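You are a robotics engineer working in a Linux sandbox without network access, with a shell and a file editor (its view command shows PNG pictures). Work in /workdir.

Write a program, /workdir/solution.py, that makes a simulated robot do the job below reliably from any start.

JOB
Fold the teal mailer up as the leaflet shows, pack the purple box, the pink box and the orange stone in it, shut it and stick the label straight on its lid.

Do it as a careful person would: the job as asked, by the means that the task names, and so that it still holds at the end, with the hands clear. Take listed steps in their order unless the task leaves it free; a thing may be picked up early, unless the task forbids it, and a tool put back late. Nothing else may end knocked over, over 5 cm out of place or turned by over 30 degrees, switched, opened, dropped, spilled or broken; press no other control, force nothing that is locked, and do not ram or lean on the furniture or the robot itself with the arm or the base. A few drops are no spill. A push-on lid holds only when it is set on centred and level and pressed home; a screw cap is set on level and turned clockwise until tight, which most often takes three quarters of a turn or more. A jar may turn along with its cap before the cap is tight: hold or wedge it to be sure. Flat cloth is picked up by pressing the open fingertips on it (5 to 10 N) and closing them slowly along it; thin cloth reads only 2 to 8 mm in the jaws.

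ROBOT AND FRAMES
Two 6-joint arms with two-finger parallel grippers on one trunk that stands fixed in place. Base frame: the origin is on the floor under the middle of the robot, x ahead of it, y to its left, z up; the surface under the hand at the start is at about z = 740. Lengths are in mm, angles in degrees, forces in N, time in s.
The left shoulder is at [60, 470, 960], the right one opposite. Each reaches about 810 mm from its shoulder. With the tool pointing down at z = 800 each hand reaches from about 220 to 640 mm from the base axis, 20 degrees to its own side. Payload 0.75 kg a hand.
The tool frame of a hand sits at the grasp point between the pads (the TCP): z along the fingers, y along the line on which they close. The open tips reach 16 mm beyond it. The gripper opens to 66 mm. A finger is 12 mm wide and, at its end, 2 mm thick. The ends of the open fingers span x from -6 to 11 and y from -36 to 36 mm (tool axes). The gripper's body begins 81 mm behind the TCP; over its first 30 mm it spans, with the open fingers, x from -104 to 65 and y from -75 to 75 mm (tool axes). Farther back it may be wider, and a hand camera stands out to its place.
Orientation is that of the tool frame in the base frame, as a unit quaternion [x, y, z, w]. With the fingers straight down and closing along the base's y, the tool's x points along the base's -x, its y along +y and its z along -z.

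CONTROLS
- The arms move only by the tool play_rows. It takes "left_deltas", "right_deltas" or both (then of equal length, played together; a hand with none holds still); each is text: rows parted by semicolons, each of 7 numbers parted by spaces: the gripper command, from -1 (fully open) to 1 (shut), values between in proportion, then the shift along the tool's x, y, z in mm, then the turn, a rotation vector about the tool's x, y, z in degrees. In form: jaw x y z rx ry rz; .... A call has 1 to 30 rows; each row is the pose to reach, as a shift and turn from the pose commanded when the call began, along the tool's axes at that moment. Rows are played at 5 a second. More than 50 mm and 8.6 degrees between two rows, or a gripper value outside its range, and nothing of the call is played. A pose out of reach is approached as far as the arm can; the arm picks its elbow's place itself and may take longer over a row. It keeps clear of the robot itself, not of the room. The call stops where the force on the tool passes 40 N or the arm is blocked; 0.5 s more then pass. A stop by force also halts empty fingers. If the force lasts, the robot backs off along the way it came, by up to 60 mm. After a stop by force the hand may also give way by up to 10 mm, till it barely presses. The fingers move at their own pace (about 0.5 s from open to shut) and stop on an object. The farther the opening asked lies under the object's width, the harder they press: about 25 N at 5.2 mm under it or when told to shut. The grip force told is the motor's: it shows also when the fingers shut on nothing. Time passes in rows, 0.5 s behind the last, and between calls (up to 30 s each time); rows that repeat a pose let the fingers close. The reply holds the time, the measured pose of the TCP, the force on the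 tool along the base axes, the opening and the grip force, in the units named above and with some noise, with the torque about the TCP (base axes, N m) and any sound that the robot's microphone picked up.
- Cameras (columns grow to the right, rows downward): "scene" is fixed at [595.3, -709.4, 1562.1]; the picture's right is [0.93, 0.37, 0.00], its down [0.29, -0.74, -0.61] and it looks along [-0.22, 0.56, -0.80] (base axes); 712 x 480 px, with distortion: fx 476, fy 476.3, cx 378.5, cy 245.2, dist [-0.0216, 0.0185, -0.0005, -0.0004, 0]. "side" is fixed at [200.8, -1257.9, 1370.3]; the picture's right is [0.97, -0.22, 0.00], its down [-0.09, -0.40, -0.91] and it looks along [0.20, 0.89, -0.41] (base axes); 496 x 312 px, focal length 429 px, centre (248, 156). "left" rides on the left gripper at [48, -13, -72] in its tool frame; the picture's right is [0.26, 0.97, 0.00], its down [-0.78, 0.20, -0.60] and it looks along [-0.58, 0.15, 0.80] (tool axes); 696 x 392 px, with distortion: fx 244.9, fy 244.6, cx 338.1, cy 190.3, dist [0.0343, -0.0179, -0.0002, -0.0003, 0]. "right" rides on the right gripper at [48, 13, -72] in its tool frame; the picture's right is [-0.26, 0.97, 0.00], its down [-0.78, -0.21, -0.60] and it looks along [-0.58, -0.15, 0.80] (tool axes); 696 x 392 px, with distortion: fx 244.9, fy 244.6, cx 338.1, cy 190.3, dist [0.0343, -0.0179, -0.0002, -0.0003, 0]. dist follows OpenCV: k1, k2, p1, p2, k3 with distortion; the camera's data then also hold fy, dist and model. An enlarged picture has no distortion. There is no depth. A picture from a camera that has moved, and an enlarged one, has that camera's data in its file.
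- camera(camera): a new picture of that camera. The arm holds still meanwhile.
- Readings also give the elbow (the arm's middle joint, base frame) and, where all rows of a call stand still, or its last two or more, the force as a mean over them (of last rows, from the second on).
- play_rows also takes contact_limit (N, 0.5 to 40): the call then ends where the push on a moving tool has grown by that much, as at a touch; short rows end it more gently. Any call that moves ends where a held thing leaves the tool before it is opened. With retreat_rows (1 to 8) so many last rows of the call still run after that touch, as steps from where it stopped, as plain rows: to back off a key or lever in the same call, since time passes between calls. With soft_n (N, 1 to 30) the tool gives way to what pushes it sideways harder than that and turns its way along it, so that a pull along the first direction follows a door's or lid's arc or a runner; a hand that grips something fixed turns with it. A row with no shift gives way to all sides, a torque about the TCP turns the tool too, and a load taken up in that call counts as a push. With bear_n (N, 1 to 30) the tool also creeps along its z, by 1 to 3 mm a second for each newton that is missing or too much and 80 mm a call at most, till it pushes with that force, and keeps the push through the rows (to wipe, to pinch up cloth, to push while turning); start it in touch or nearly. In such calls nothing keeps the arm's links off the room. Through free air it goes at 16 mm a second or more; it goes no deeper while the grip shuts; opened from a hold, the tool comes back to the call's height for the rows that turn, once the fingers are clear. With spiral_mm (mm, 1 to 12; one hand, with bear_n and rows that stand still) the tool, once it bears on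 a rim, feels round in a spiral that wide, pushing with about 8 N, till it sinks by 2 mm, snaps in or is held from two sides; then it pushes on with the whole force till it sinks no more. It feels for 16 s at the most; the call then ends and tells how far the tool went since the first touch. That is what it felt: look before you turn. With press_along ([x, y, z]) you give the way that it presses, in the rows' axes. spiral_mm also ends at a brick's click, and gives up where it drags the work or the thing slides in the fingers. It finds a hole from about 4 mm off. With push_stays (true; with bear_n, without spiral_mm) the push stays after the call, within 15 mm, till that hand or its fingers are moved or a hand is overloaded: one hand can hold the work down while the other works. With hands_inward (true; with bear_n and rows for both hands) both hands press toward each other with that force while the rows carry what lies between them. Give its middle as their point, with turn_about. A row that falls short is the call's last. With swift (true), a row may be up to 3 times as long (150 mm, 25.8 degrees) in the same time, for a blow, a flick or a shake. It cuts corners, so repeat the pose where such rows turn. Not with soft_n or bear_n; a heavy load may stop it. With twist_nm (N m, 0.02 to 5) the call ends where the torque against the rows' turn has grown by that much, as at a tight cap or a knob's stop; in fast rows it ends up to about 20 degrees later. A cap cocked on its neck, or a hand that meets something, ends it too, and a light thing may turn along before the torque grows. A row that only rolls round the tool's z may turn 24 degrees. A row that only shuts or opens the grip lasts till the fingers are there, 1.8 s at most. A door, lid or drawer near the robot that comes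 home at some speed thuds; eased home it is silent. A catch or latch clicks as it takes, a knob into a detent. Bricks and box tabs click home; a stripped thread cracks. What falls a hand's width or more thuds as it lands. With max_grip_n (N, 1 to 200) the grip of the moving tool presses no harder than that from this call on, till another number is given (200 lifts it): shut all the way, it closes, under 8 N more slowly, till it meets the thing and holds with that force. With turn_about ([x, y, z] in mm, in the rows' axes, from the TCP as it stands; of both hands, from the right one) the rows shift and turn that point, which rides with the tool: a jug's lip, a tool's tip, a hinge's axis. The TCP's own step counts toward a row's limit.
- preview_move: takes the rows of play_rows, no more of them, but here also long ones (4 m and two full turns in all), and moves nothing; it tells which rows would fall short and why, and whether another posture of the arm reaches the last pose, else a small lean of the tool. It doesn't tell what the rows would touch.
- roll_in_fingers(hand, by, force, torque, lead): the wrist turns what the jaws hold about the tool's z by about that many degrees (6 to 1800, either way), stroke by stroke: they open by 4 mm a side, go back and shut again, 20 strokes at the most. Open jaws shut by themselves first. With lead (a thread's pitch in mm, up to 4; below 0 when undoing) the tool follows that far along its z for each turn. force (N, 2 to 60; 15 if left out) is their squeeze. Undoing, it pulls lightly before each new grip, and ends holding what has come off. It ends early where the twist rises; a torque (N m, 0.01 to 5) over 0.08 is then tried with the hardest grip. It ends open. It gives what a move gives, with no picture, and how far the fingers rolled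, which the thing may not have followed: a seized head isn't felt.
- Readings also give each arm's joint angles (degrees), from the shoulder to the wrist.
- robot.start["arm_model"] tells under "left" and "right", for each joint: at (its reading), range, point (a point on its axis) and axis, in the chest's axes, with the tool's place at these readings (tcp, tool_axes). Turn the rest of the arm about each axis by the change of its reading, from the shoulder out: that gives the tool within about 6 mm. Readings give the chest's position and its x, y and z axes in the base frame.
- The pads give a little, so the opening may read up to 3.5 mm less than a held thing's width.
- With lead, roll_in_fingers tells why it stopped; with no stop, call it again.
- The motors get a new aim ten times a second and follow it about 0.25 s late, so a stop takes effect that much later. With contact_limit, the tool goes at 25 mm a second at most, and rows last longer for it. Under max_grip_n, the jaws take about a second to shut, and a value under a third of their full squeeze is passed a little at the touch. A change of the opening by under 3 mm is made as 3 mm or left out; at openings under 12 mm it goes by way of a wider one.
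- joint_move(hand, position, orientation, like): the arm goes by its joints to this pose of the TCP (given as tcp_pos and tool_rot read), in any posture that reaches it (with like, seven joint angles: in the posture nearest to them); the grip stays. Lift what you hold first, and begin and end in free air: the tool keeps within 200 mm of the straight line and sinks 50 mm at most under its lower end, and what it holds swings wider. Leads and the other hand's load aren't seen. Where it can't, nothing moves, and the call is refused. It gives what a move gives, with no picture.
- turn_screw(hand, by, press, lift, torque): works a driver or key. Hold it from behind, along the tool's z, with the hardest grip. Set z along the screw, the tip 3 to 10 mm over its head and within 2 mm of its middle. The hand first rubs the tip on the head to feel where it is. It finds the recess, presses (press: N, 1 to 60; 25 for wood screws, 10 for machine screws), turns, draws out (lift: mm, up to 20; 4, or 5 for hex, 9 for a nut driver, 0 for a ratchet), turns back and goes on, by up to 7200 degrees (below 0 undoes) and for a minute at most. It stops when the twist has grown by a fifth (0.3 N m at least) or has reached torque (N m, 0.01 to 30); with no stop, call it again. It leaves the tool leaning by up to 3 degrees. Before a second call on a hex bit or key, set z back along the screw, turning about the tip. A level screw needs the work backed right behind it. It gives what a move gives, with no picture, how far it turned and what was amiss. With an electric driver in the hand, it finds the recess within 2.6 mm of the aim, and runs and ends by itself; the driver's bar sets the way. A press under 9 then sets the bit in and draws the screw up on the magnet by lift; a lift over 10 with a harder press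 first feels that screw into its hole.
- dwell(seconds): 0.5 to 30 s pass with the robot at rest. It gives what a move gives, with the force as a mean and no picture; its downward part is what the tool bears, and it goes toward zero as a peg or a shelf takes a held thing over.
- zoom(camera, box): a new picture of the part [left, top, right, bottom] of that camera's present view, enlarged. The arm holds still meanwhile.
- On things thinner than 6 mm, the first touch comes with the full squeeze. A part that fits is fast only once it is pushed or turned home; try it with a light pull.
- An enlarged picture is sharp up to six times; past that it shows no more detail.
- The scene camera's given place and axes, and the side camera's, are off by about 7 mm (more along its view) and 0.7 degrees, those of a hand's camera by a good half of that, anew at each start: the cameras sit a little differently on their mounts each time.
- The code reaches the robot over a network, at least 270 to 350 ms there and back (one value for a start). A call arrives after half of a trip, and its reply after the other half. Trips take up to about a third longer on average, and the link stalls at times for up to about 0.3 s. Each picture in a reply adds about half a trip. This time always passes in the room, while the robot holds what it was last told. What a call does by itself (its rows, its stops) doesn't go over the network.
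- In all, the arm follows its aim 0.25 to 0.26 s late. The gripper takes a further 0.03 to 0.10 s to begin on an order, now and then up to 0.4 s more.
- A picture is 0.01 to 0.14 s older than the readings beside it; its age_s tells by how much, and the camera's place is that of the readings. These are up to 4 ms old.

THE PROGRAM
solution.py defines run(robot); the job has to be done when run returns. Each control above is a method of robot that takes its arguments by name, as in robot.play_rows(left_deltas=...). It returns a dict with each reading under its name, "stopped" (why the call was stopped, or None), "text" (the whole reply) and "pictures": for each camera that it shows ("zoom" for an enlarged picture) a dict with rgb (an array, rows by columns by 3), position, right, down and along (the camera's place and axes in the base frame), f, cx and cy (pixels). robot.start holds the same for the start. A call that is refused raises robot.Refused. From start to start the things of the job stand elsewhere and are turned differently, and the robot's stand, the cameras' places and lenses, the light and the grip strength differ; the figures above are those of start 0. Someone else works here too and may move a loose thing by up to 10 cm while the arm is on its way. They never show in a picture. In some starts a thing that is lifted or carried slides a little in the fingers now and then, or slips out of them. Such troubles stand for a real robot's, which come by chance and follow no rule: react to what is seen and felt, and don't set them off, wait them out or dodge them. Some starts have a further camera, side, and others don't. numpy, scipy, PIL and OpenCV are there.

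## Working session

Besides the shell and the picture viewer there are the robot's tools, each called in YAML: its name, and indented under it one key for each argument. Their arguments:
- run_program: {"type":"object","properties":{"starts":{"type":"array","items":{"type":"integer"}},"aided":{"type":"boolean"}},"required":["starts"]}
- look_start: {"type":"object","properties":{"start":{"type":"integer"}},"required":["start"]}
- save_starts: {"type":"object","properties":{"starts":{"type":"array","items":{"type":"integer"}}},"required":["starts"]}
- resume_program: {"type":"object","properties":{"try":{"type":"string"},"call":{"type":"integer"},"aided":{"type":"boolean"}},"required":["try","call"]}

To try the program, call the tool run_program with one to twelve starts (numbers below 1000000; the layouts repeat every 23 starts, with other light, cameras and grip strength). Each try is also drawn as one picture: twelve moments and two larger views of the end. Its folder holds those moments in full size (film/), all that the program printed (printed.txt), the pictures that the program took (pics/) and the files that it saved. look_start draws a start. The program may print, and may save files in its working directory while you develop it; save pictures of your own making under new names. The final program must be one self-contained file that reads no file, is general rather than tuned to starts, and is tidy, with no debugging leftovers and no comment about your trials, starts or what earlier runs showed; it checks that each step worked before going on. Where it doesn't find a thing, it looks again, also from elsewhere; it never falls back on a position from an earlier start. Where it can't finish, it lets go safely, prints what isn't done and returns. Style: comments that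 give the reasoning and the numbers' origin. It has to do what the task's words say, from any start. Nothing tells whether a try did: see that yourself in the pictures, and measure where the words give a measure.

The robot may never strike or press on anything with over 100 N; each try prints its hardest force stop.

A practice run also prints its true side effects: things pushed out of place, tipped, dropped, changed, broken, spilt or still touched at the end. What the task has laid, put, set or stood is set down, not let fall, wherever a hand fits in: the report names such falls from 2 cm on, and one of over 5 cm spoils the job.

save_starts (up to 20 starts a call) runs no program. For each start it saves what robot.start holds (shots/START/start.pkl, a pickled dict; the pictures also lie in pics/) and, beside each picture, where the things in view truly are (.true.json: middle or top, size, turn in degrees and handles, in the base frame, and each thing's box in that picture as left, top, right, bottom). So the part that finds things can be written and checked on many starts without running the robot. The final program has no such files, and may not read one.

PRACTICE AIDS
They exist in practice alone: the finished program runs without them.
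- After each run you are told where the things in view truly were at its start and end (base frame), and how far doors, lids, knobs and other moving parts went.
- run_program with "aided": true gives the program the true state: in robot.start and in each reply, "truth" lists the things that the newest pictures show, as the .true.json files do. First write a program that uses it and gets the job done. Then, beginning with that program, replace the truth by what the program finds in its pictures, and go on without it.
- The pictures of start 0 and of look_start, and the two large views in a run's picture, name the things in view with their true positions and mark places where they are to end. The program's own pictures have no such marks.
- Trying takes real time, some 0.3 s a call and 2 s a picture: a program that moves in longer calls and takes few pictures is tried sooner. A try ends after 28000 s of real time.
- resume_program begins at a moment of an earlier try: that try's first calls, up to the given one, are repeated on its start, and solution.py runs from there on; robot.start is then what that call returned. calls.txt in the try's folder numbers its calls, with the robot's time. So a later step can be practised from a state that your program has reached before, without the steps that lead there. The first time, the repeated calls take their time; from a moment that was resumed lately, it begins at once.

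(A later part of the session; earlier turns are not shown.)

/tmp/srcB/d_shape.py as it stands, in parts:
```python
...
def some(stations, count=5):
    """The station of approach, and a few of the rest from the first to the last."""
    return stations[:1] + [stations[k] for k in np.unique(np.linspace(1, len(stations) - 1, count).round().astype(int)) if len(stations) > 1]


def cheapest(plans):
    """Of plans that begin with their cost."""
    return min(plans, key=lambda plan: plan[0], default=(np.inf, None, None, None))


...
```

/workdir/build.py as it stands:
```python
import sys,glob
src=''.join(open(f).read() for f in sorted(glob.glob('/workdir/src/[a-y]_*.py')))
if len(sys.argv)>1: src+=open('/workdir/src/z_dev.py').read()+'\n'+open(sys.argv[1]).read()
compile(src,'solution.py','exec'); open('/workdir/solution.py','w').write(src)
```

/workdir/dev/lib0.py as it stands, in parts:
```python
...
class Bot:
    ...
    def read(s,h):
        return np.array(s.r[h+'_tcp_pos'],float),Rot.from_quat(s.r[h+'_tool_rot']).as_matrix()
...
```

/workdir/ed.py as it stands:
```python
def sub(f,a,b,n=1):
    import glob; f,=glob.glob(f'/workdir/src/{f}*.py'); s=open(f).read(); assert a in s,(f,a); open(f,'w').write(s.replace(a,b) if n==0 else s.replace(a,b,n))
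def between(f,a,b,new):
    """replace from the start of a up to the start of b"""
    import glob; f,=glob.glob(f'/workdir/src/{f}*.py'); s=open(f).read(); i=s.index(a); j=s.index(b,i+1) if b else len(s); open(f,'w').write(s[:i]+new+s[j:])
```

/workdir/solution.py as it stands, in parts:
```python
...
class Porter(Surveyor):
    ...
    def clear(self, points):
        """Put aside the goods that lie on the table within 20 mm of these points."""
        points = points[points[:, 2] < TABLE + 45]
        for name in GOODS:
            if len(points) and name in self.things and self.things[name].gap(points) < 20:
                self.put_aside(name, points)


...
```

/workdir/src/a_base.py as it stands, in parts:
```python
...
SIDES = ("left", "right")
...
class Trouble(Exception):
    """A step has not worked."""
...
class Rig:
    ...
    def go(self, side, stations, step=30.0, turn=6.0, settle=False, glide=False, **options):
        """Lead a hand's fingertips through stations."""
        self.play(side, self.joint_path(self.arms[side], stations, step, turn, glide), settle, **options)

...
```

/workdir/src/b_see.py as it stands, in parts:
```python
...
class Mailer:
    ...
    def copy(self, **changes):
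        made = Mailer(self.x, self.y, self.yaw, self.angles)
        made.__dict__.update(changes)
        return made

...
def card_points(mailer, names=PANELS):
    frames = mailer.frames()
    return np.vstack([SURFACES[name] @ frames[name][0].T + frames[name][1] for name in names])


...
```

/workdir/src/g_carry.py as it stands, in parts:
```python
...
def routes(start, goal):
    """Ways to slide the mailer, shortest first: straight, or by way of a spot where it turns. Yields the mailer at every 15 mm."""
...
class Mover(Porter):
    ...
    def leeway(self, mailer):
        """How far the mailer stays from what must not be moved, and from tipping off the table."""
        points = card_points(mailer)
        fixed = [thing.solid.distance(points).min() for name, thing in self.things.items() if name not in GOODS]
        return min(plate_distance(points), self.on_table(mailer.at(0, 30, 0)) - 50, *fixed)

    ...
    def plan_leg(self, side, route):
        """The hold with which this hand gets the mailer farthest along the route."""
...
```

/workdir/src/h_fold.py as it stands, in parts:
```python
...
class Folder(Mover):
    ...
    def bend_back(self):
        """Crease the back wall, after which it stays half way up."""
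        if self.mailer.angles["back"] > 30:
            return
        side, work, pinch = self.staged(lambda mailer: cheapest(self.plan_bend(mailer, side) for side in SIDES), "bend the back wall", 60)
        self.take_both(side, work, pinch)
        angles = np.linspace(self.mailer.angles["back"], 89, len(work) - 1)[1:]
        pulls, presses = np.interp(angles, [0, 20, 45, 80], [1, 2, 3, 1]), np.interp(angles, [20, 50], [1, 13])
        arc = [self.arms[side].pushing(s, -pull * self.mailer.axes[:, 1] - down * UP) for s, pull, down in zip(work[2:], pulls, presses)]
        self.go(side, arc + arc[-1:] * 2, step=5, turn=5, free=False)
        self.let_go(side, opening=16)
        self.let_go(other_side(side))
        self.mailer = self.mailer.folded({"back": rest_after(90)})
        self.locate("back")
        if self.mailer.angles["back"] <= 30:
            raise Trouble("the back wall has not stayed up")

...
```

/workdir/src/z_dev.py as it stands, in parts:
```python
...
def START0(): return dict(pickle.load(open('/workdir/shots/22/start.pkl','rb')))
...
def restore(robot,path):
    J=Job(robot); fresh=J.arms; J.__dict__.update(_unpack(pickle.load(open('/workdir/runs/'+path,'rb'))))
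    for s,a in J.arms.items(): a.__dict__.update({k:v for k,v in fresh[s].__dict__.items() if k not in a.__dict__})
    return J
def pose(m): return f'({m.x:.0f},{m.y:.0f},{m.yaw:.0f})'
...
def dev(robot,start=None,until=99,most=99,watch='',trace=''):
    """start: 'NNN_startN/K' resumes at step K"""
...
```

View /workdir/m.png

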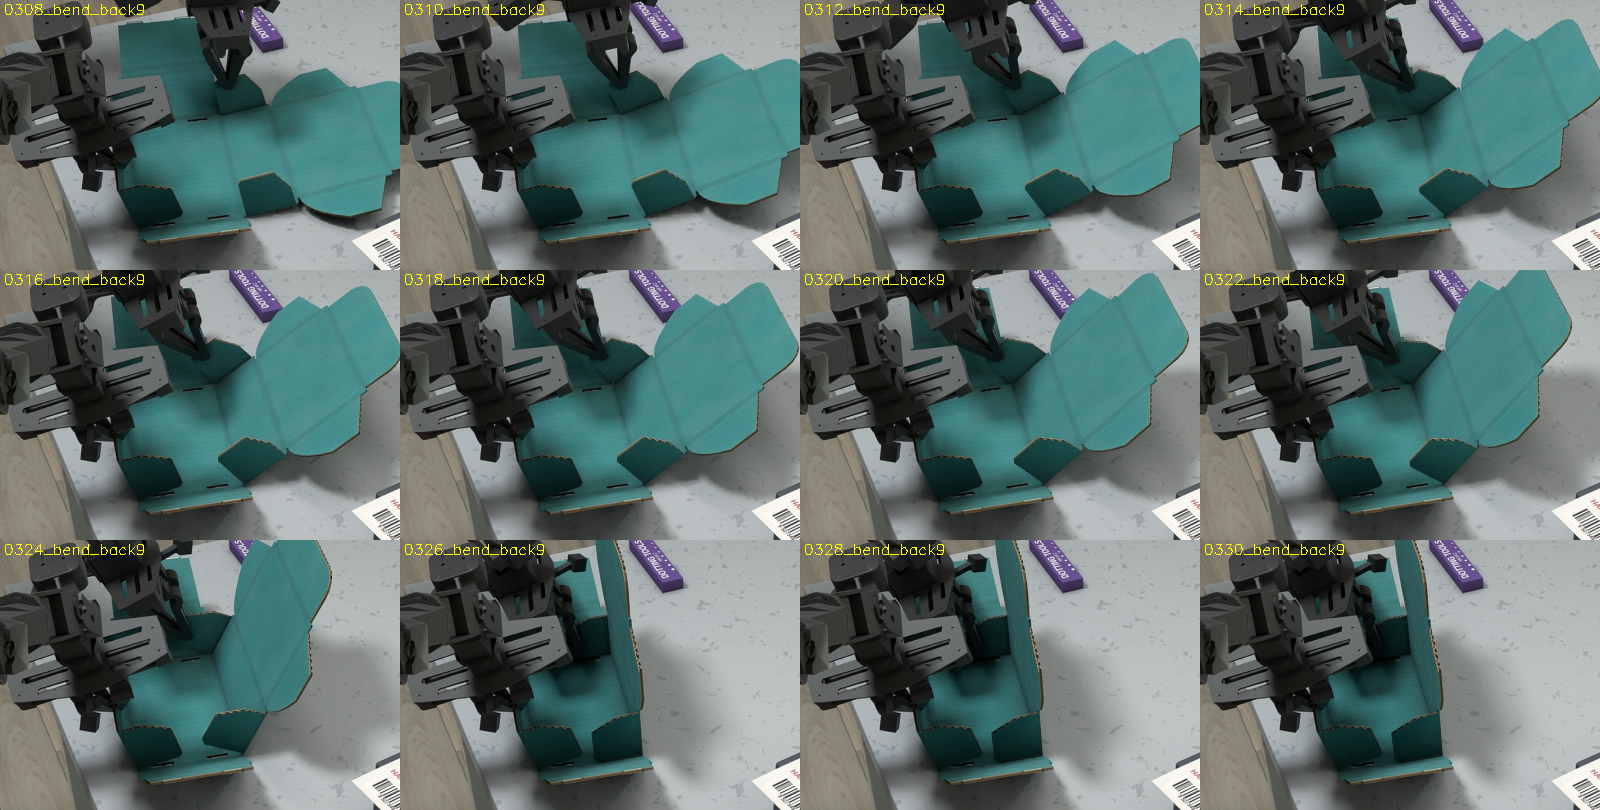

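```bash
cd /workdir; cat > /tmp/e.py <<'EOF'
from ed import *
sub('h_','''        self.go(side, arc + arc[-1:] * 2, step=5, turn=5, free=False)
''','''        self.go(side, arc[:4], step=5, turn=5, free=False)
        self.go(side, arc[4:] + arc[-1:] * 2, step=5, turn=5, free=False, max_grip_n=16)       # the ear has to turn between the pads
''')
EOF
PYTHONPATH=. python3 /tmp/e.py; sed -n '/STEP 1 /,$p' runs/124_start51/log.txt | cut -c1-200 | head -24; cat d/5.txt | cut -c1-200; cat d/20.txt | cut -c1-200
```

```text
STEP 1 @52 folding up a first ear t=135 cpu=16
    64 loc (405,-6,16) d7 e(5.9,-4.2,0.8) 494:0.98 beR14/15
    64 plan fold the back ear R 13l
    81 loc (405,-5,16) d1 e(5.5,-4.2,0.6) 494:0.97 494:0.97 beR92/90
STEP 2 @81 folding the back ear L t=0 cpu=19
    81 carry (405,-5,16) -> (380,30,-90)
    86 hold left [90. 79. 33.] 2.0
    92 loc (428,5,-13) d5 e(6.0,-3.4,0.7) 495:0.96 
    95 rec purple box 4 (array([ 5.8, -1.8,  0. ]), np.float64(0.0))
    95 shift purple box [343. 311.] -> [650. 313.]
    97 rec purple box 2 (array([ 7.8, -0.5,  0. ]), np.float64(0.0))
    113 hold left [88. 81. 33.] 2.0
    119 loc (424,17,-21) d5 e(5.6,-3.5,0.6) 515:0.94 
    119 plan fold the back ear L infl
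  TROUBLE 119 the hands get no hold of the mailer ['crease', 'staged', 'carry']
    129 loc (423,16,-22) d0 e(5.4,-3.7,0.4) 500:0.93 
    129 carry (423,16,-22) -> (380,30,-90)
    129 plan fold the back ear L infl
  TROUBLE 129 the hands get no hold of the mailer ['crease', 'staged', 'carry']
    138 loc (424,16,-22) d0 e(5.7,-3.9,0.5) 511:0.95 
    138 carry (424,16,-22) -> (380,30,-90)
    138 plan fold the back ear L infl
  TROUBLE 138 the hands get no hold of the mailer ['crease', 'staged', 'carry']
    147 loc (424,16,-21) d0 e(5.7,-3.7,0.5) 511:0.95 
LAYOUT 5
STEP 0 @0 finding the things t=0 cpu=0
STEP 1 @12 folding up a first ear t=0 cpu=1
    24 plan fold the back ear R 14l
STEP 2 @38 folding the back ear L t=0 cpu=3
    38 carry (394,-1,12) -> (380,30,-90)
    43 hold left [89. 80. 33.] 2.4
    52 hold right [89. 80. 33.] 2.4
    56 plan fold the back ear L infl 5l
STEP 3 @75 folding the back ear R t=0 cpu=8
STEP 4 @75 folding the front t=0 cpu=8
    75 carry (380,30,-90) -> (430,60,-90)
    80 hold left [-89.  80.  33.] 2.4
    84 plan fold the front infl 51r
END 5 @106
LAYOUT 20
STEP 0 @0 finding the things t=0 cpu=0
STEP 1 @12 folding up a first ear t=0 cpu=1
    13 shift purple box [347. 383.] -> [411. 404.]
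    35 plan fold the back ear R 8l
STEP 2 @47 folding the back ear L t=0 cpu=6
    47 carry (345,138,52) -> (380,60,-90)
    49 shift pink box [371. -79.] -> [ 361. -421.]
    63 hold left [89. 80. 33.] 2.4
    72 hold right [89. 80. 33.] 2.4
    76 plan fold the back ear L infl 7l
STEP 3 @95 folding the back ear R t=0 cpu=18
STEP 4 @95 folding the front t=0 cpu=18
    95 carry (380,60,-90) -> (430,150,-90)
    100 hold left [-89.  80.  33.] 2.4
    104 plan fold the front infl 36r
END 5 @125
```

```bash
cd /workdir; cat > /tmp/e.py <<'EOF'
from ed import *
between('g_','    def route(self, goal):','    def plan_leg','''    def free_routes(self, goal):
        ends = min(self.leeway(self.mailer), self.leeway(goal)) - 3
        for wanted in (min(25, ends), min(10, ends)):
            for route in routes(self.mailer, goal):
                if all(self.leeway(mailer) > wanted for mailer in some(route, 7) + route):
                    yield route

''')
between('g_','    def carry(self, goal):','            self.clear(np.vstack([card_points(mailer) for mailer in route]))','''    def plan_carry(self, goal):
        """A route that the hands can cover between them, with a step to spare at each change, and its first leg."""
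        for route in itertools.islice(self.free_routes(goal), 0, 200, 7):       # neighbours in that order are much alike
            legs, rest = [], route
            while len(legs) < 4:
                legs.append(cheapest(self.plan_leg(side, rest) for side in SIDES)[1:])
                steps = len(legs[-1][1] or ()) - 2
                if steps == len(rest) - 1:
                    return route, *legs[0]
                if steps < 3:
                    break
                rest = rest[steps - 1:]
        raise Trouble("the hands find no way to move the mailer")

    def carry(self, goal):
        """Slide the mailer to the goal, changing hands as often as the wrists need."""
        for _ in range(6):
            route, side, stations = self.plan_carry(goal)
''')
EOF
PYTHONPATH=. python3 /tmp/e.py; cat > t.py <<'EOF'
exec(open('common.py').read())
class Rb: start=START0(); Refused=Exception
J=restore(Rb(),'124_start51/ck_2.pkl')
for start in (J.mailer, J.mailer.copy(x=424,y=16,yaw=-22)):
    J.mailer=start
    for k in range(5):
        t0=time.time(); route,side,st=J.plan_carry(start.copy(x=380,y=30,yaw=-90))
        J.mailer=route[len(st)-2]; print(side,len(route),len(st)-2,pose(J.mailer),round(time.time()-t0))
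        if len(route)==len(st)-1: break
EOF
python3 t.py
```

```text
left 31 21 (393,91,-58) 1
left 10 7 (382,43,-83) 0
right 3 2 (380,30,-90) 0
left 30 10 (399,143,-48) 1
left 15 13 (380,38,-87) 0
right 2 1 (380,30,-90) 0
```

```bash
cd /workdir; cat > x.py <<'EOF'
def run(robot):
    dev(robot,most=8)
EOF
python3 build.py x.py; cat S
```

```text
#!/bin/bash
# troubles, stops and label results of all runs with the last (or given) number
n=${1:-$(ls /workdir/runs | tail -1 | cut -d_ -f1)}
for d in /workdir/runs/${n}_*; do echo "== $(basename $d) L$(( ${d##*start} % 23 ))"; awk '/^STEP/{s=$2" "$3} /TROUBLE|CRASH|GAVE|stuck|^END|^  ! /{ if ($0 !~ /held thing left the tool; the commanded pose is now the measured one None/ && $0 !~ /None \[?.*click/) print "["s"]"$0}' $d/log.txt | sed 's/np.float64//; s/array//; s/; the commanded pose is now the measured one//' | cut -c1-${W:-210}; done
```

run_program:
  starts: [59,60,61,62,63,64,65,66]
  aided: true

```text
start 59: the program ran to its end; ended at 1677 s after 604 calls; force stops 0; side effects: none; picture: runs/127_start59/film.png
truly, at the start (base frame, mm): teal mailer middle [348.0, 20.0, 741.0], turned -62.0 degrees; purple box middle [393.0, 367.0, 748.0], turned 179.0 degrees; teal mailer inside top [352.0, 21.0, 743.0], turned -62.0 degrees; pink box middle [472.0, -389.0, 748.0], turned 47.0 degrees; orange stone middle [338.0, -230.0, 749.0], turned -71.0 degrees; label middle [494.0, -238.0, 815.0], turned -88.0 degrees; teal mailer left outer wall middle [291.0, 128.0, 741.0], turned to -0.0 degrees (shut 90.0, open 0.0); teal mailer left back ear middle [366.0, 157.0, 741.0], turned to 0.0 degrees (shut 90.0, open 0.0); teal mailer back wall middle [420.0, 58.0, 741.0], turned to -0.0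 degrees (shut 90.0, open 0.0); teal mailer left wall top middle [275.0, 156.0, 741.0], turned to 0.0 degrees (shut 90.0, open 0.0); teal mailer left front ear middle [224.0, 81.0, 741.0], turned to -0.0 degrees (shut 90.0, open 0.0); teal mailer left inner wall middle [260.0, 184.0, 741.0], turned to 0.0 degrees (shut 90.0, open 0.0); teal mailer front wall middle [277.0, -19.0, 741.0], turned to -0.0 degrees (shut 90.0, open 0.0); teal mailer left lid wing middle [442.0, 187.0, 741.0], turned to 0.0 degrees (shut 90.0, open 0.0); teal mailer lid middle [491.0, 96.0, 741.0], turned to -0.0 degrees (shut 90.0, open 0.0); teal mailer right front ear middle [331.0, -118.0, 741.0], turned to -0.0 degrees (shut 90.0, open 0.0)
truly, at the end (base frame, mm): teal mailer middle [377.0, 1.0, 741.0], turned -91.0 degrees; purple box middle [384.0, -1.0, 768.0], turned 90.0 degrees; teal mailer inside top [381.0, 1.0, 743.0], turned -91.0 degrees; pink box middle [381.0, -34.0, 751.0], turned 178.0 degrees; orange stone middle [385.0, 29.0, 752.0], turned 89.0 degrees; label middle [377.0, -18.0, 799.0], turned -91.0 degrees; label feeder middle [531.0, -237.0, 777.0], turned -88.0 degrees; teal mailer right wall top middle [375.0, -89.0, 799.0], turned to 91.7 degrees (shut 90.0, open 0.0); teal mailer left wall top middle [379.0, 91.0, 800.0], turned to 88.8 degrees (shut 90.0, open 0.0); teal mailer right front ear middle [346.0, -89.0, 769.0], turned to 89.4 degrees (shut 90.0, open 0.0); teal mailer left front ear middle [349.0, 92.0, 769.0], turned to 89.4 degrees (shut 90.0, open 0.0); teal mailer right outer wall middle [375.0, -93.0, 771.0], turned to 89.5 degrees (shut 90.0, open 0.0); teal mailer left outer wall middle [379.0, 95.0, 771.0], turned to 89.5 degrees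 (shut 90.0, open 0.0); teal mailer right inner wall middle [376.0, -85.0, 771.0], turned to 87.6 degrees (shut 90.0, open 0.0); teal mailer right lid wing middle [377.0, -81.0, 776.0], turned to 89.3 degrees (shut 90.0, open 0.0); teal mailer left inner wall middle [379.0, 87.0, 771.0], turned to 90.4 degrees (shut 90.0, open 0.0)
truly, parts that move: teal mailer left outer wall turns from 90 (shut) to 0 (open) degrees: -0 at the start, -0 to 90.4 on the way, 89.5 at the end; teal mailer left back ear turns from 90 (shut) to 0 (open) degrees: 0 at the start, 0 to 171.7 on the way, 89.5 at the end; teal mailer back wall turns from 90 (shut) to 0 (open) degrees: -0 at the start, -0.2 to 92.6 on the way, 91.1 at the end; teal mailer left wall top turns from 90 (shut) to 0 (open) degrees: 0 at the start, 0 to 98.2 on the way, 88.8 at the end; teal mailer left front ear turns from 90 (shut) to 0 (open) degrees: -0 at the start, -0 to 172 on the way, 89.4 at the end; teal mailer left inner wall turns from 90 (shut) to 0 (open) degrees: 0 at the start, 0 to 112.1 on the way, 90.4 at the end; teal mailer front wall turns from 90 (shut) to 0 (open) degrees: -0 at the start, -0 to 128 on the way, 89.3 at the end; teal mailer left lid wing turns from 90 (shut) to 0 (open) degrees: 0 at the start, 0 to 169.5 on the way, 88.9 at the end
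While folding the back ear R: the orange stone is not in the jaws.

start 60: the program ran to its end; ended at 1761 s after 644 calls; force stops 0; side effects: none; picture: runs/127_start60/film.png
truly, at the start (base frame, mm): teal mailer middle [290.0, 113.0, 741.0], turned -97.0 degrees; purple box middle [358.0, 374.0, 748.0], turned 8.0 degrees; teal mailer inside top [294.0, 112.0, 743.0], turned -97.0 degrees; pink box middle [250.0, -313.0, 748.0], turned 132.0 degrees; orange stone middle [405.0, -95.0, 749.0], turned 164.0 degrees; label middle [346.0, -230.0, 815.0], turned -98.0 degrees; teal mailer right inner wall middle [269.0, -73.0, 741.0], turned to 0.0 degrees (shut 90.0, open 0.0); teal mailer right wall top middle [272.0, -41.0, 741.0], turned to 0.0 degrees (shut 90.0, open 0.0); label feeder middle [382.0, -235.0, 777.0], turned -98.0 degrees; teal mailer front wall middle [209.0, 122.0, 741.0], turned to -0.0 degrees (shut 90.0, open 0.0); teal mailer right outer wall middle [276.0, -9.0, 741.0], turned to -0.0 degrees (shut 90.0, open 0.0); teal mailer right back ear middle [357.0, -9.0, 741.0], turned to 0.0 degrees (shut 90.0, open 0.0); teal mailer back wall middle [371.0, 103.0, 741.0], turned to -0.0 degrees (shut 90.0, open 0.0); teal mailer right front ear middle [198.0, 10.0, 741.0], turned to -0.0 degrees (shut 90.0, open 0.0); teal mailer left front ear middle [224.0, 234.0, 741.0], turned to -0.0 degrees (shut 90.0, open 0.0); teal mailer left outer wall middle [304.0, 234.0, 741.0], turned to -0.0 degrees (shut 90.0, open 0.0)
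truly, at the end (base frame, mm): teal mailer middle [388.0, 9.0, 741.0], turned -88.0 degrees; purple box middle [396.0, 3.0, 768.0], turned -87.0 degrees; teal mailer inside top [392.0, 9.0, 743.0], turned -88.0 degrees; pink box middle [395.0, -28.0, 751.0], turned 2.0 degrees; orange stone middle [393.0, 35.0, 752.0], turned -87.0 degrees; label middle [389.0, -7.0, 799.0], turned -88.0 degrees; label feeder middle [382.0, -235.0, 777.0], turned -98.0 degrees; teal mailer left wall top middle [385.0, 99.0, 800.0], turned to 84.4 degrees (shut 90.0, open 0.0); teal mailer right wall top middle [391.0, -81.0, 800.0], turned to 89.6 degrees (shut 90.0, open 0.0); mailer leaflet middle [617.0, -228.0, 873.0], turned -90.0 degrees; teal mailer left front ear middle [356.0, 98.0, 769.0], turned to 89.5 degrees (shut 90.0, open 0.0); teal mailer left outer wall middle [385.0, 102.0, 771.0], turned to 89.5 degrees (shut 90.0, open 0.0); teal mailer left inner wall middle [385.0, 95.0, 772.0], turned to 94.8 degrees (shut 90.0, open 0.0); teal mailer left lid wing middle [387.0, 91.0, 776.0], turned to 90.0 degrees (shut 90.0, open 0.0); teal mailer right front ear middle [362.0, -82.0, 769.0], turned to 89.4 degrees (shut 90.0, open 0.0); teal mailer right outer wall middle [392.0, -84.0, 771.0], turned to 89.5 degrees (shut 90.0, open 0.0)
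truly, parts that move: teal mailer right inner wall turns from 90 (shut) to 0 (open) degrees: 0 at the start, 0 to 110.2 on the way, 89.7 at the end; teal mailer right wall top turns from 90 (shut) to 0 (open) degrees: 0 at the start, 0 to 98.2 on the way, 89.6 at the end; teal mailer front wall turns from 90 (shut) to 0 (open) degrees: -0 at the start, -0.7 to 127.9 on the way, 89.3 at the end; teal mailer right outer wall turns from 90 (shut) to 0 (open) degrees: -0 at the start, -0.1 to 90.4 on the way, 89.5 at the end; teal mailer right back ear turns from 90 (shut) to 0 (open) degrees: 0 at the start, -0.5 to 163.5 on the way, 89.5 at the end; teal mailer back wall turns from 90 (shut) to 0 (open) degrees: -0 at the start, -5.7 to 91.3 on the way, 91.1 at the end; teal mailer right front ear turns from 90 (shut) to 0 (open) degrees: -0 at the start, -0 to 168.4 on the way, 89.4 at the end; teal mailer left front ear turns from 90 (shut) to 0 (open) degrees: -0 at the start, -0 to 169.1 on the way, 89.5 at the end
While folding the front: the front has not stayed up.
While packing the purple box: the left arm stopped short: stopped in row 5 (left hand): the held thing left the tool; the commanded pose is now the measured one.

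start 61: the program ran to its end; ended at 1579 s after 566 calls; force stops 0; side effects: none; picture: runs/127_start61/film.png
truly, at the start (base frame, mm): teal mailer middle [362.0, 59.0, 741.0], turned -66.0 degrees; purple box middle [357.0, 342.0, 748.0], turned 98.0 degrees; teal mailer inside top [366.0, 61.0, 743.0], turned -66.0 degrees; pink box middle [302.0, -375.0, 748.0], turned -5.0 degrees; orange stone middle [325.0, -241.0, 749.0], turned -36.0 degrees; label middle [490.0, -303.0, 815.0], turned -64.0 degrees; label feeder middle [524.0, -287.0, 777.0], turned -64.0 degrees; teal mailer front wall middle [289.0, 26.0, 741.0], turned to -0.0 degrees (shut 90.0, open 0.0); teal mailer left outer wall middle [312.0, 171.0, 741.0], turned to -0.0 degrees (shut 90.0, open 0.0); teal mailer back wall middle [437.0, 93.0, 741.0], turned to -0.0 degrees (shut 90.0, open 0.0); teal mailer right inner wall middle [439.0, -111.0, 741.0], turned to 0.0 degrees (shut 90.0, open 0.0); teal mailer left front ear middle [243.0, 129.0, 741.0], turned to -0.0 degrees (shut 90.0, open 0.0); teal mailer left back ear middle [389.0, 195.0, 741.0], turned to 0.0 degrees (shut 90.0, open 0.0); teal mailer left wall top middle [299.0, 201.0, 741.0], turned to 0.0 degrees (shut 90.0, open 0.0); teal mailer right wall top middle [426.0, -82.0, 741.0], turned to 0.0 degrees (shut 90.0, open 0.0); teal mailer right front ear middle [336.0, -76.0, 741.0], turned to -0.0 degrees (shut 90.0, open 0.0)
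truly, at the end (base frame, mm): teal mailer middle [378.0, -4.0, 741.0], turned -91.0 degrees; purple box middle [386.0, -10.0, 768.0], turned 90.0 degrees; teal mailer inside top [382.0, -4.0, 743.0], turned -91.0 degrees; pink box middle [385.0, -41.0, 751.0], turned 179.0 degrees; orange stone middle [386.0, 23.0, 752.0], turned 89.0 degrees; label middle [375.0, -25.0, 799.0], turned -90.0 degrees; label feeder middle [523.0, -287.0, 777.0], turned -64.0 degrees; teal mailer right wall top middle [376.0, -95.0, 799.0], turned to 93.5 degrees (shut 90.0, open 0.0); teal mailer left wall top middle [379.0, 86.0, 800.0], turned to 88.6 degrees (shut 90.0, open 0.0); teal mailer right front ear middle [346.0, -94.0, 769.0], turned to 89.4 degrees (shut 90.0, open 0.0); teal mailer left front ear middle [349.0, 86.0, 769.0], turned to 89.4 degrees (shut 90.0, open 0.0); teal mailer right outer wall middle [376.0, -98.0, 771.0], turned to 89.5 degrees (shut 90.0, open 0.0); teal mailer left outer wall middle [379.0, 89.0, 771.0], turned to 89.5 degrees (shut 90.0, open 0.0); teal mailer right inner wall middle [376.0, -91.0, 771.0], turned to 85.8 degrees (shut 90.0, open 0.0); teal mailer right lid wing middle [377.0, -87.0, 776.0], turned to 88.9 degrees (shut 90.0, open 0.0); teal mailer left inner wall middle [379.0, 82.0, 771.0], turned to 90.7 degrees (shut 90.0, open 0.0)
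truly, parts that move: teal mailer front wall turns from 90 (shut) to 0 (open) degrees: -0 at the start, -0 to 130.3 on the way, 89.3 at the end; teal mailer left outer wall turns from 90 (shut) to 0 (open) degrees: -0 at the start, -0 to 90.4 on the way, 89.5 at the end; teal mailer back wall turns from 90 (shut) to 0 (open) degrees: -0 at the start, -0.1 to 92.6 on the way, 91.1 at the end; teal mailer right inner wall turns from 90 (shut) to 0 (open) degrees: 0 at the start, 0 to 104.2 on the way, 85.8 at the end; teal mailer left front ear turns from 90 (shut) to 0 (open) degrees: -0 at the start, -0 to 172 on the way, 89.4 at the end; teal mailer left back ear turns from 90 (shut) to 0 (open) degrees: 0 at the start, 0 to 171.6 on the way, 89.5 at the end; teal mailer left wall top turns from 90 (shut) to 0 (open) degrees: 0 at the start, -1.1 to 98.6 on the way, 88.6 at the end; teal mailer right wall top turns from 90 (shut) to 0 (open) degrees: 0 at the start, 0 to 98.7 on the way, 93.5 at the end

start 62: the program ran to its end; ended at 1736 s after 628 calls; force stops 0; side effects: none; picture: runs/127_start62/film.png
truly, at the start (base frame, mm): teal mailer middle [411.0, 126.0, 741.0], turned -68.0 degrees; purple box middle [503.0, 396.0, 748.0], turned -157.0 degrees; teal mailer inside top [415.0, 128.0, 743.0], turned -68.0 degrees; pink box middle [421.0, -117.0, 748.0], turned -25.0 degrees; orange stone middle [579.0, -118.0, 749.0], turned 106.0 degrees; label middle [515.0, -282.0, 815.0], turned -84.0 degrees; teal mailer right front ear middle [380.0, -9.0, 741.0], turned to -0.0 degrees (shut 90.0, open 0.0); teal mailer right inner wall middle [482.0, -47.0, 741.0], turned to 0.0 degrees (shut 90.0, open 0.0); teal mailer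 right wall top middle [470.0, -17.0, 741.0], turned to 0.0 degrees (shut 90.0, open 0.0); teal mailer right outer wall middle [458.0, 13.0, 741.0], turned to -0.0 degrees (shut 90.0, open 0.0); teal mailer left outer wall middle [364.0, 239.0, 741.0], turned to -0.0 degrees (shut 90.0, open 0.0); teal mailer left wall top middle [352.0, 269.0, 741.0], turned to 0.0 degrees (shut 90.0, open 0.0); teal mailer left front ear middle [294.0, 200.0, 741.0], turned to -0.0 degrees (shut 90.0, open 0.0); teal mailer left inner wall middle [340.0, 299.0, 741.0], turned to 0.0 degrees (shut 90.0, open 0.0); teal mailer left back ear middle [442.0, 261.0, 741.0], turned to 0.0 degrees (shut 90.0, open 0.0); teal mailer front wall middle [336.0, 95.0, 741.0], turned to -0.0 degrees (shut 90.0, open 0.0)
truly, at the end (base frame, mm): teal mailer middle [379.0, 28.0, 741.0], turned -91.0 degrees; purple box middle [386.0, 23.0, 768.0], turned 90.0 degrees; teal mailer inside top [383.0, 27.0, 743.0], turned -91.0 degrees; pink box middle [383.0, -8.0, 751.0], turned 179.0 degrees; orange stone middle [376.0, 57.0, 752.0], turned 90.0 degrees; label middle [380.0, 8.0, 799.0], turned -92.0 degrees; teal mailer left wall top middle [380.0, 118.0, 800.0], turned to 87.9 degrees (shut 90.0, open 0.0); teal mailer left front ear middle [350.0, 118.0, 769.0], turned to 89.4 degrees (shut 90.0, open 0.0); teal mailer left outer wall middle [380.0, 121.0, 771.0], turned to 89.5 degrees (shut 90.0, open 0.0); label feeder middle [552.0, -278.0, 777.0], turned -84.0 degrees; teal mailer left inner wall middle [380.0, 114.0, 771.0], turned to 91.4 degrees (shut 90.0, open 0.0); teal mailer left lid wing middle [381.0, 110.0, 776.0], turned to 89.9 degrees (shut 90.0, open 0.0); teal mailer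 left back ear middle [409.0, 117.0, 769.0], turned to 89.5 degrees (shut 90.0, open 0.0); teal mailer right wall top middle [377.0, -63.0, 799.0], turned to 92.0 degrees (shut 90.0, open 0.0); teal mailer right front ear middle [347.0, -62.0, 769.0], turned to 89.5 degrees (shut 90.0, open 0.0); teal mailer right outer wall middle [377.0, -66.0, 771.0], turned to 89.5 degrees (shut 90.0, open 0.0)
truly, parts that move: teal mailer right front ear turns from 90 (shut) to 0 (open) degrees: -0 at the start, -2.4 to 164.7 on the way, 89.5 at the end; teal mailer right inner wall turns from 90 (shut) to 0 (open) degrees: 0 at the start, 0 to 110.2 on the way, 87.8 at the end; teal mailer right wall top turns from 90 (shut) to 0 (open) degrees: 0 at the start, 0 to 98.8 on the way, 92 at the end; teal mailer right outer wall turns from 90 (shut) to 0 (open) degrees: -0 at the start, -0 to 90.4 on the way, 89.5 at the end; teal mailer left outer wall turns from 90 (shut) to 0 (open) degrees: -0 at the start, -0 to 90.4 on the way, 89.5 at the end; teal mailer left wall top turns from 90 (shut) to 0 (open) degrees: 0 at the start, 0 to 98.9 on the way, 87.9 at the end; teal mailer left front ear turns from 90 (shut) to 0 (open) degrees: -0 at the start, -2.4 to 166.9 on the way, 89.4 at the end; teal mailer left inner wall turns from 90 (shut) to 0 (open) degrees: 0 at the start, 0 to 110.2 on the way, 91.4 at the end
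While folding the back ear R: the pink box is not in the jaws.
While folding the front: the front has not stayed up.

start 63: the program ran to its end; ended at 1467 s after 506 calls; force stops 2, the hardest at 45 N; side effects: parcel right front ear is still touched; parcel left back ear is still touched; picture: runs/127_start63/film.png
truly, at the start (base frame, mm): teal mailer middle [343.0, 92.0, 741.0], turned -68.0 degrees; purple box middle [541.0, 377.0, 748.0], turned -80.0 degrees; teal mailer inside top [347.0, 94.0, 743.0], turned -68.0 degrees; pink box middle [330.0, -287.0, 748.0], turned 38.0 degrees; orange stone middle [330.0, -158.0, 749.0], turned 5.0 degrees; label middle [493.0, -103.0, 815.0], turned -88.0 degrees; teal mailer right front ear middle [313.0, -43.0, 741.0], turned to -0.0 degrees (shut 90.0, open 0.0); teal mailer right inner wall middle [415.0, -80.0, 741.0], turned to 0.0 degrees (shut 90.0, open 0.0); teal mailer right wall top middle [403.0, -51.0, 741.0], turned to 0.0 degrees (shut 90.0, open 0.0); teal mailer right outer wall middle [390.0, -21.0, 741.0], turned to -0.0 degrees (shut 90.0, open 0.0); teal mailer left outer wall middle [297.0, 205.0, 741.0], turned to -0.0 degrees (shut 90.0, open 0.0); teal mailer front wall middle [268.0, 61.0, 741.0], turned to -0.0 degrees (shut 90.0, open 0.0); teal mailer back wall middle [419.0, 123.0, 741.0], turned to -0.0 degrees (shut 90.0, open 0.0); label feeder middle [530.0, -102.0, 777.0], turned -88.0 degrees; teal mailer left front ear middle [226.0, 166.0, 741.0], turned to -0.0 degrees (shut 90.0, open 0.0); teal mailer left back ear middle [374.0, 227.0, 741.0], turned to 0.0 degrees (shut 90.0, open 0.0)
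truly, at the end (base frame, mm): teal mailer middle [360.0, 122.0, 741.0], turned -88.0 degrees; purple box middle [613.0, 410.0, 748.0], turned -90.0 degrees; teal mailer inside top [364.0, 122.0, 743.0], turned -88.0 degrees; pink box middle [330.0, -287.0, 748.0], turned 38.0 degrees; orange stone middle [466.0, -311.0, 749.0], turned -90.0 degrees; label middle [493.0, -103.0, 815.0], turned -88.0 degrees; teal mailer left back ear middle [388.0, 213.0, 770.0], turned to 88.5 degrees (shut 90.0, open 0.0); teal mailer right front ear middle [333.0, 31.0, 769.0], turned to 89.2 degrees (shut 90.0, open 0.0); teal mailer right outer wall middle [364.0, 0.0, 748.0], turned to 12.4 degrees (shut 90.0, open 0.0); teal mailer right back ear middle [394.0, 26.0, 770.0], turned to 74.4 degrees (shut 90.0, open 0.0); teal mailer left outer wall middle [357.0, 240.0, 756.0], turned to 29.2 degrees (shut 90.0, open 0.0); teal mailer right inner wall middle [364.0, -20.0, 786.0], turned to 48.5 degrees (shut 90.0, open 0.0); teal mailer left front ear middle [328.0, 211.0, 769.0], turned to 88.9 degrees (shut 90.0, open 0.0); teal mailer left wall top middle [356.0, 269.0, 772.0], turned to 0.6 degrees (shut 90.0, open 0.0); teal mailer right wall top middle [364.0, -30.0, 757.0], turned to 53.0 degrees (shut 90.0, open 0.0); teal mailer left lid wing middle [414.0, 226.0, 851.0], turned to 1.1 degrees (shut 90.0, open 0.0)
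truly, parts that move: teal mailer right front ear turns from 90 (shut) to 0 (open) degrees: -0 at the start, -0 to 172 on the way, 89.2 at the end; teal mailer right inner wall turns from 90 (shut) to 0 (open) degrees: 0 at the start, 0 to 111.2 on the way, 48.5 at the end; teal mailer right wall top turns from 90 (shut) to 0 (open) degrees: 0 at the start, 0 to 105.3 on the way, 53 at the end; teal mailer right outer wall turns from 90 (shut) to 0 (open) degrees: -0 at the start, -0 to 90.4 on the way, 12.4 at the end; teal mailer left outer wall turns from 90 (shut) to 0 (open) degrees: -0 at the start, -0 to 76.8 on the way, 29.2 at the end; teal mailer front wall turns from 90 (shut) to 0 (open) degrees: -0 at the start, -0 to 118.3 on the way, 85.1 at the end; teal mailer back wall turns from 90 (shut) to 0 (open) degrees: -0 at the start, -0.1 to 92.7 on the way, 87.7 at the end; teal mailer left front ear turns from 90 (shut) to 0 (open) degrees: -0 at the start, -0 to 172 on the way, 88.9 at the end
While folding up a first ear: the left arm stopped short: stopped in row 2 (left hand): the force on the tool passed its limit at 45 N (the readings are from after the stop); the commanded pose is now the measured one.
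While folding the front ear L: the left hand has not got hold of the card.
While raising the walls and rolling the sides: the right arm stopped short: stopped in row 17 (right hand): the force on the tool passed its limit at 40 N (the readings are from after the stop); the commanded pose is now the measured one.
While raising the walls and rolling the sides: the right hand has not got hold of the card.
While raising the walls and rolling the sides: the right side has not closed over the ears.
While raising the walls and rolling the sides: the right hand has not got hold of the card.
While raising the walls and rolling the sides: the right side has not closed over the ears.
While raising the walls and rolling the sides: the right side has not closed over the ears.

start 64: the program ran to its end; ended at 1576 s after 587 calls; force stops 0; side effects: none; picture: runs/127_start64/film.png
truly, at the start (base frame, mm): teal mailer middle [358.0, -63.0, 741.0], turned -100.0 degrees; purple box middle [313.0, 223.0, 748.0], turned 40.0 degrees; teal mailer inside top [362.0, -64.0, 743.0], turned -100.0 degrees; pink box middle [338.0, -461.0, 748.0], turned -130.0 degrees; orange stone middle [319.0, -571.0, 749.0], turned -67.0 degrees; label middle [430.0, -477.0, 815.0], turned -97.0 degrees; teal mailer front wall middle [278.0, -49.0, 741.0], turned to -0.0 degrees (shut 90.0, open 0.0); teal mailer left front ear middle [298.0, 62.0, 741.0], turned to -0.0 degrees (shut 90.0, open 0.0); teal mailer left outer wall middle [379.0, 58.0, 741.0], turned to -0.0 degrees (shut 90.0, open 0.0); teal mailer left wall top middle [384.0, 90.0, 741.0], turned to 0.0 degrees (shut 90.0, open 0.0); teal mailer right front ear middle [261.0, -161.0, 741.0],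 turned to -0.0 degrees (shut 90.0, open 0.0); label feeder middle [467.0, -481.0, 777.0], turned -97.0 degrees; teal mailer back wall middle [439.0, -76.0, 741.0], turned to -0.0 degrees (shut 90.0, open 0.0); teal mailer right inner wall middle [327.0, -247.0, 741.0], turned to 0.0 degrees (shut 90.0, open 0.0); teal mailer left inner wall middle [389.0, 121.0, 741.0], turned to 0.0 degrees (shut 90.0, open 0.0); teal mailer left back ear middle [456.0, 35.0, 741.0], turned to 0.0 degrees (shut 90.0, open 0.0)
truly, at the end (base frame, mm): teal mailer middle [374.0, 2.0, 741.0], turned -92.0 degrees; purple box middle [379.0, -4.0, 768.0], turned 89.0 degrees; teal mailer inside top [378.0, 1.0, 743.0], turned -92.0 degrees; pink box middle [376.0, -32.0, 751.0], turned 174.0 degrees; orange stone middle [384.0, 31.0, 752.0], turned -94.0 degrees; label middle [374.0, -18.0, 799.0], turned -92.0 degrees; label feeder middle [463.0, -482.0, 777.0], turned -97.0 degrees; teal mailer left wall top middle [378.0, 92.0, 800.0], turned to 90.4 degrees (shut 90.0, open 0.0); teal mailer right wall top middle [371.0, -89.0, 800.0], turned to 89.3 degrees (shut 90.0, open 0.0); teal mailer left front ear middle [348.0, 93.0, 769.0], turned to 89.4 degrees (shut 90.0, open 0.0); teal mailer left outer wall middle [378.0, 95.0, 771.0], turned to 89.5 degrees (shut 90.0, open 0.0); teal mailer right outer wall middle [371.0, -92.0, 771.0], turned to 89.5 degrees (shut 90.0, open 0.0); teal mailer right front ear middle [341.0, -87.0, 769.0], turned to 89.4 degrees (shut 90.0, open 0.0); teal mailer left inner wall middle [377.0, 88.0, 771.0], turned to 88.9 degrees (shut 90.0, open 0.0); teal mailer left lid wing middle [378.0, 84.0, 776.0], turned to 88.9 degrees (shut 90.0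, open 0.0); teal mailer right inner wall middle [371.0, -85.0, 771.0], turned to 90.0 degrees (shut 90.0, open 0.0)
truly, parts that move: teal mailer front wall turns from 90 (shut) to 0 (open) degrees: -0 at the start, -0 to 135.6 on the way, 89.3 at the end; teal mailer left front ear turns from 90 (shut) to 0 (open) degrees: -0 at the start, -1.6 to 168.8 on the way, 89.4 at the end; teal mailer left outer wall turns from 90 (shut) to 0 (open) degrees: -0 at the start, -0 to 90.4 on the way, 89.5 at the end; teal mailer left wall top turns from 90 (shut) to 0 (open) degrees: 0 at the start, 0 to 99.1 on the way, 90.4 at the end; teal mailer right front ear turns from 90 (shut) to 0 (open) degrees: -0 at the start, -1.5 to 170.5 on the way, 89.4 at the end; teal mailer back wall turns from 90 (shut) to 0 (open) degrees: -0 at the start, -0 to 91.3 on the way, 91.1 at the end; teal mailer right inner wall turns from 90 (shut) to 0 (open) degrees: 0 at the start, -0.6 to 110.3 on the way, 90 at the end; teal mailer left inner wall turns from 90 (shut) to 0 (open) degrees: 0 at the start, 0 to 101.1 on the way, 88.9 at the end
While packing the orange stone: the right arm stopped short: stopped in row 1 (right hand): the held thing left the tool; the commanded pose is now the measured one.

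start 65: the program ran to its end; ended at 1550 s after 531 calls; force stops 0; side effects: none; picture: runs/127_start65/film.png
truly, at the start (base frame, mm): teal mailer middle [365.0, 91.0, 741.0], turned -89.0 degrees; purple box middle [353.0, 401.0, 748.0], turned 27.0 degrees; teal mailer inside top [369.0, 91.0, 743.0], turned -89.0 degrees; pink box middle [457.0, -286.0, 748.0], turned 51.0 degrees; orange stone middle [309.0, -181.0, 749.0], turned 44.0 degrees; label middle [477.0, -117.0, 815.0], turned -101.0 degrees; teal mailer right inner wall middle [367.0, -96.0, 741.0], turned to 0.0 degrees (shut 90.0, open 0.0); teal mailer right wall top middle [367.0, -64.0, 741.0], turned to 0.0 degrees (shut 90.0, open 0.0); teal mailer right outer wall middle [367.0, -32.0, 741.0], turned to -0.0 degrees (shut 90.0, open 0.0); teal mailer right front ear middle [286.0, -23.0, 741.0], turned to -0.0 degrees (shut 90.0, open 0.0); label feeder middle [514.0, -124.0, 777.0], turned -101.0 degrees; teal mailer right back ear middle [447.0, -21.0, 741.0], turned to 0.0 degrees (shut 90.0, open 0.0); teal mailer front wall middle [284.0, 90.0, 741.0], turned to -0.0 degrees (shut 90.0, open 0.0); teal mailer right lid wing middle [528.0, -10.0, 741.0], turned to 0.0 degrees (shut 90.0, open 0.0); teal mailer left front ear middle [284.0, 203.0, 741.0], turned to -0.0 degrees (shut 90.0, open 0.0); teal mailer back wall middle [447.0, 92.0, 741.0], turned to -0.0 degrees (shut 90.0, open 0.0)
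truly, at the end (base frame, mm): teal mailer middle [356.0, 2.0, 741.0], turned -91.0 degrees; purple box middle [363.0, -3.0, 768.0], turned -90.0 degrees; teal mailer inside top [360.0, 2.0, 743.0], turned -91.0 degrees; pink box middle [362.0, -37.0, 751.0], turned 179.0 degrees; orange stone middle [363.0, 29.0, 752.0], turned -92.0 degrees; label middle [354.0, -19.0, 799.0], turned -91.0 degrees; teal mailer left wall top middle [358.0, 92.0, 800.0], turned to 90.2 degrees (shut 90.0, open 0.0); teal mailer right wall top middle [355.0, -89.0, 800.0], turned to 87.5 degrees (shut 90.0, open 0.0); teal mailer left front ear middle [328.0, 92.0, 769.0], turned to 89.4 degrees (shut 90.0, open 0.0); teal mailer left outer wall middle [358.0, 95.0, 771.0], turned to 89.5 degrees (shut 90.0, open 0.0); teal mailer right outer wall middle [355.0, -92.0, 771.0], turned to 89.5 degrees (shut 90.0, open 0.0); teal mailer right front ear middle [325.0, -88.0, 769.0], turned to 89.4 degrees (shut 90.0, open 0.0); teal mailer left inner wall middle [358.0, 88.0, 771.0], turned to 89.1 degrees (shut 90.0, open 0.0); teal mailer left lid wing middle [359.0, 83.0, 776.0], turned to 90.7 degrees (shut 90.0, open 0.0); teal mailer right inner wall middle [355.0, -85.0, 771.0], turned to 91.7 degrees (shut 90.0, open 0.0); teal mailer right lid wing middle [356.0, -81.0, 776.0], turned to 88.9 degrees (shut 90.0, open 0.0)
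truly, parts that move: teal mailer right inner wall turns from 90 (shut) to 0 (open) degrees: 0 at the start, 0 to 111 on the way, 91.7 at the end; teal mailer right wall top turns from 90 (shut) to 0 (open) degrees: 0 at the start, 0 to 95.7 on the way, 87.5 at the end; teal mailer right outer wall turns from 90 (shut) to 0 (open) degrees: -0 at the start, -2.1 to 90.4 on the way, 89.5 at the end; teal mailer right front ear turns from 90 (shut) to 0 (open) degrees: -0 at the start, -0 to 169.7 on the way, 89.4 at the end; teal mailer right back ear turns from 90 (shut) to 0 (open) degrees: 0 at the start, 0 to 163.5 on the way, 89.5 at the end; teal mailer front wall turns from 90 (shut) to 0 (open) degrees: -0 at the start, -0 to 130.5 on the way, 89.3 at the end; teal mailer right lid wing turns from 90 (shut) to 0 (open) degrees: 0 at the start, 0 to 167.5 on the way, 88.9 at the end; teal mailer left front ear turns from 90 (shut) to 0 (open) degrees: -0 at the start, -0 to 172 on the way, 89.4 at the end

start 66: the program ran to its end; ended at 1713 s after 613 calls; force stops 0; side effects: none; picture: runs/127_start66/film.png
truly, at the start (base frame, mm): teal mailer middle [345.0, 138.0, 741.0], turned 52.0 degrees; purple box middle [347.0, 383.0, 748.0], turned 129.0 degrees; teal mailer inside top [342.0, 141.0, 743.0], turned 52.0 degrees; pink box middle [371.0, -79.0, 748.0], turned -77.0 degrees; orange stone middle [351.0, -309.0, 749.0], turned -117.0 degrees; label middle [443.0, -279.0, 815.0], turned -85.0 degrees; teal mailer left front ear middle [339.0, 0.0, 741.0], turned to -0.0 degrees (shut 90.0, open 0.0); teal mailer left inner wall middle [230.0, -9.0, 741.0], turned to 0.0 degrees (shut 90.0, open 0.0); teal mailer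 left wall top middle [250.0, 16.0, 741.0], turned to 0.0 degrees (shut 90.0, open 0.0); label feeder middle [480.0, -275.0, 777.0], turned -85.0 degrees; teal mailer back wall middle [281.0, 188.0, 741.0], turned to -0.0 degrees (shut 90.0, open 0.0); teal mailer left outer wall middle [270.0, 42.0, 741.0], turned to -0.0 degrees (shut 90.0, open 0.0); teal mailer lid middle [218.0, 237.0, 741.0], turned to -0.0 degrees (shut 90.0, open 0.0); teal mailer left back ear middle [212.0, 98.0, 741.0], turned to 0.0 degrees (shut 90.0, open 0.0); teal mailer right back ear middle [351.0, 277.0, 741.0], turned to 0.0 degrees (shut 90.0, open 0.0); teal mailer front wall middle [409.0, 88.0, 741.0], turned to 0.0 degrees (shut 90.0, open 0.0)
truly, at the end (base frame, mm): teal mailer middle [380.0, 8.0, 741.0], turned -87.0 degrees; purple box middle [388.0, 4.0, 768.0], turned 93.0 degrees; teal mailer inside top [384.0, 8.0, 743.0], turned -87.0 degrees; pink box middle [388.0, -30.0, 751.0], turned 1.0 degrees; orange stone middle [380.0, 36.0, 752.0], turned -91.0 degrees; label middle [379.0, -12.0, 799.0], turned -88.0 degrees; label feeder middle [475.0, -278.0, 777.0], turned -85.0 degrees; teal mailer left wall top middle [376.0, 98.0, 800.0], turned to 87.5 degrees (shut 90.0, open 0.0); teal mailer left front ear middle [346.0, 97.0, 769.0], turned to 89.4 degrees (shut 90.0, open 0.0); teal mailer left outer wall middle [375.0, 102.0, 771.0], turned to 89.5 degrees (shut 90.0, open 0.0); teal mailer right wall top middle [384.0, -82.0, 800.0], turned to 90.2 degrees (shut 90.0, open 0.0); teal mailer left inner wall middle [376.0, 94.0, 771.0], turned to 91.7 degrees (shut 90.0, open 0.0); teal mailer left lid wing middle [377.0, 90.0, 776.0], turned to 89.5 degrees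 (shut 90.0, open 0.0); teal mailer left back ear middle [405.0, 100.0, 769.0], turned to 89.5 degrees (shut 90.0, open 0.0); teal mailer right front ear middle [354.0, -83.0, 769.0], turned to 89.4 degrees (shut 90.0, open 0.0); teal mailer right outer wall middle [384.0, -85.0, 771.0], turned to 89.5 degrees (shut 90.0, open 0.0)
truly, parts that move: teal mailer left front ear turns from 90 (shut) to 0 (open) degrees: -0 at the start, -1.4 to 172 on the way, 89.4 at the end; teal mailer left inner wall turns from 90 (shut) to 0 (open) degrees: 0 at the start, 0 to 111.3 on the way, 91.7 at the end; teal mailer left wall top turns from 90 (shut) to 0 (open) degrees: 0 at the start, 0 to 98.1 on the way, 87.5 at the end; teal mailer back wall turns from 90 (shut) to 0 (open) degrees: -0 at the start, -0.1 to 92.6 on the way, 91.1 at the end; teal mailer left outer wall turns from 90 (shut) to 0 (open) degrees: -0 at the start, -0 to 90.4 on the way, 89.5 at the end; teal mailer lid turns from 90 (shut) to 0 (open) degrees: -0 at the start, -3.2 to 91.5 on the way, 91.5 at the end; teal mailer left back ear turns from 90 (shut) to 0 (open) degrees: 0 at the start, 0 to 168.8 on the way, 89.5 at the end; teal mailer right back ear turns from 90 (shut) to 0 (open) degrees: 0 at the start, 0 to 171.8 on the way, 89.5 at the end
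While folding up a first ear: the purple box is not in the jaws.
```

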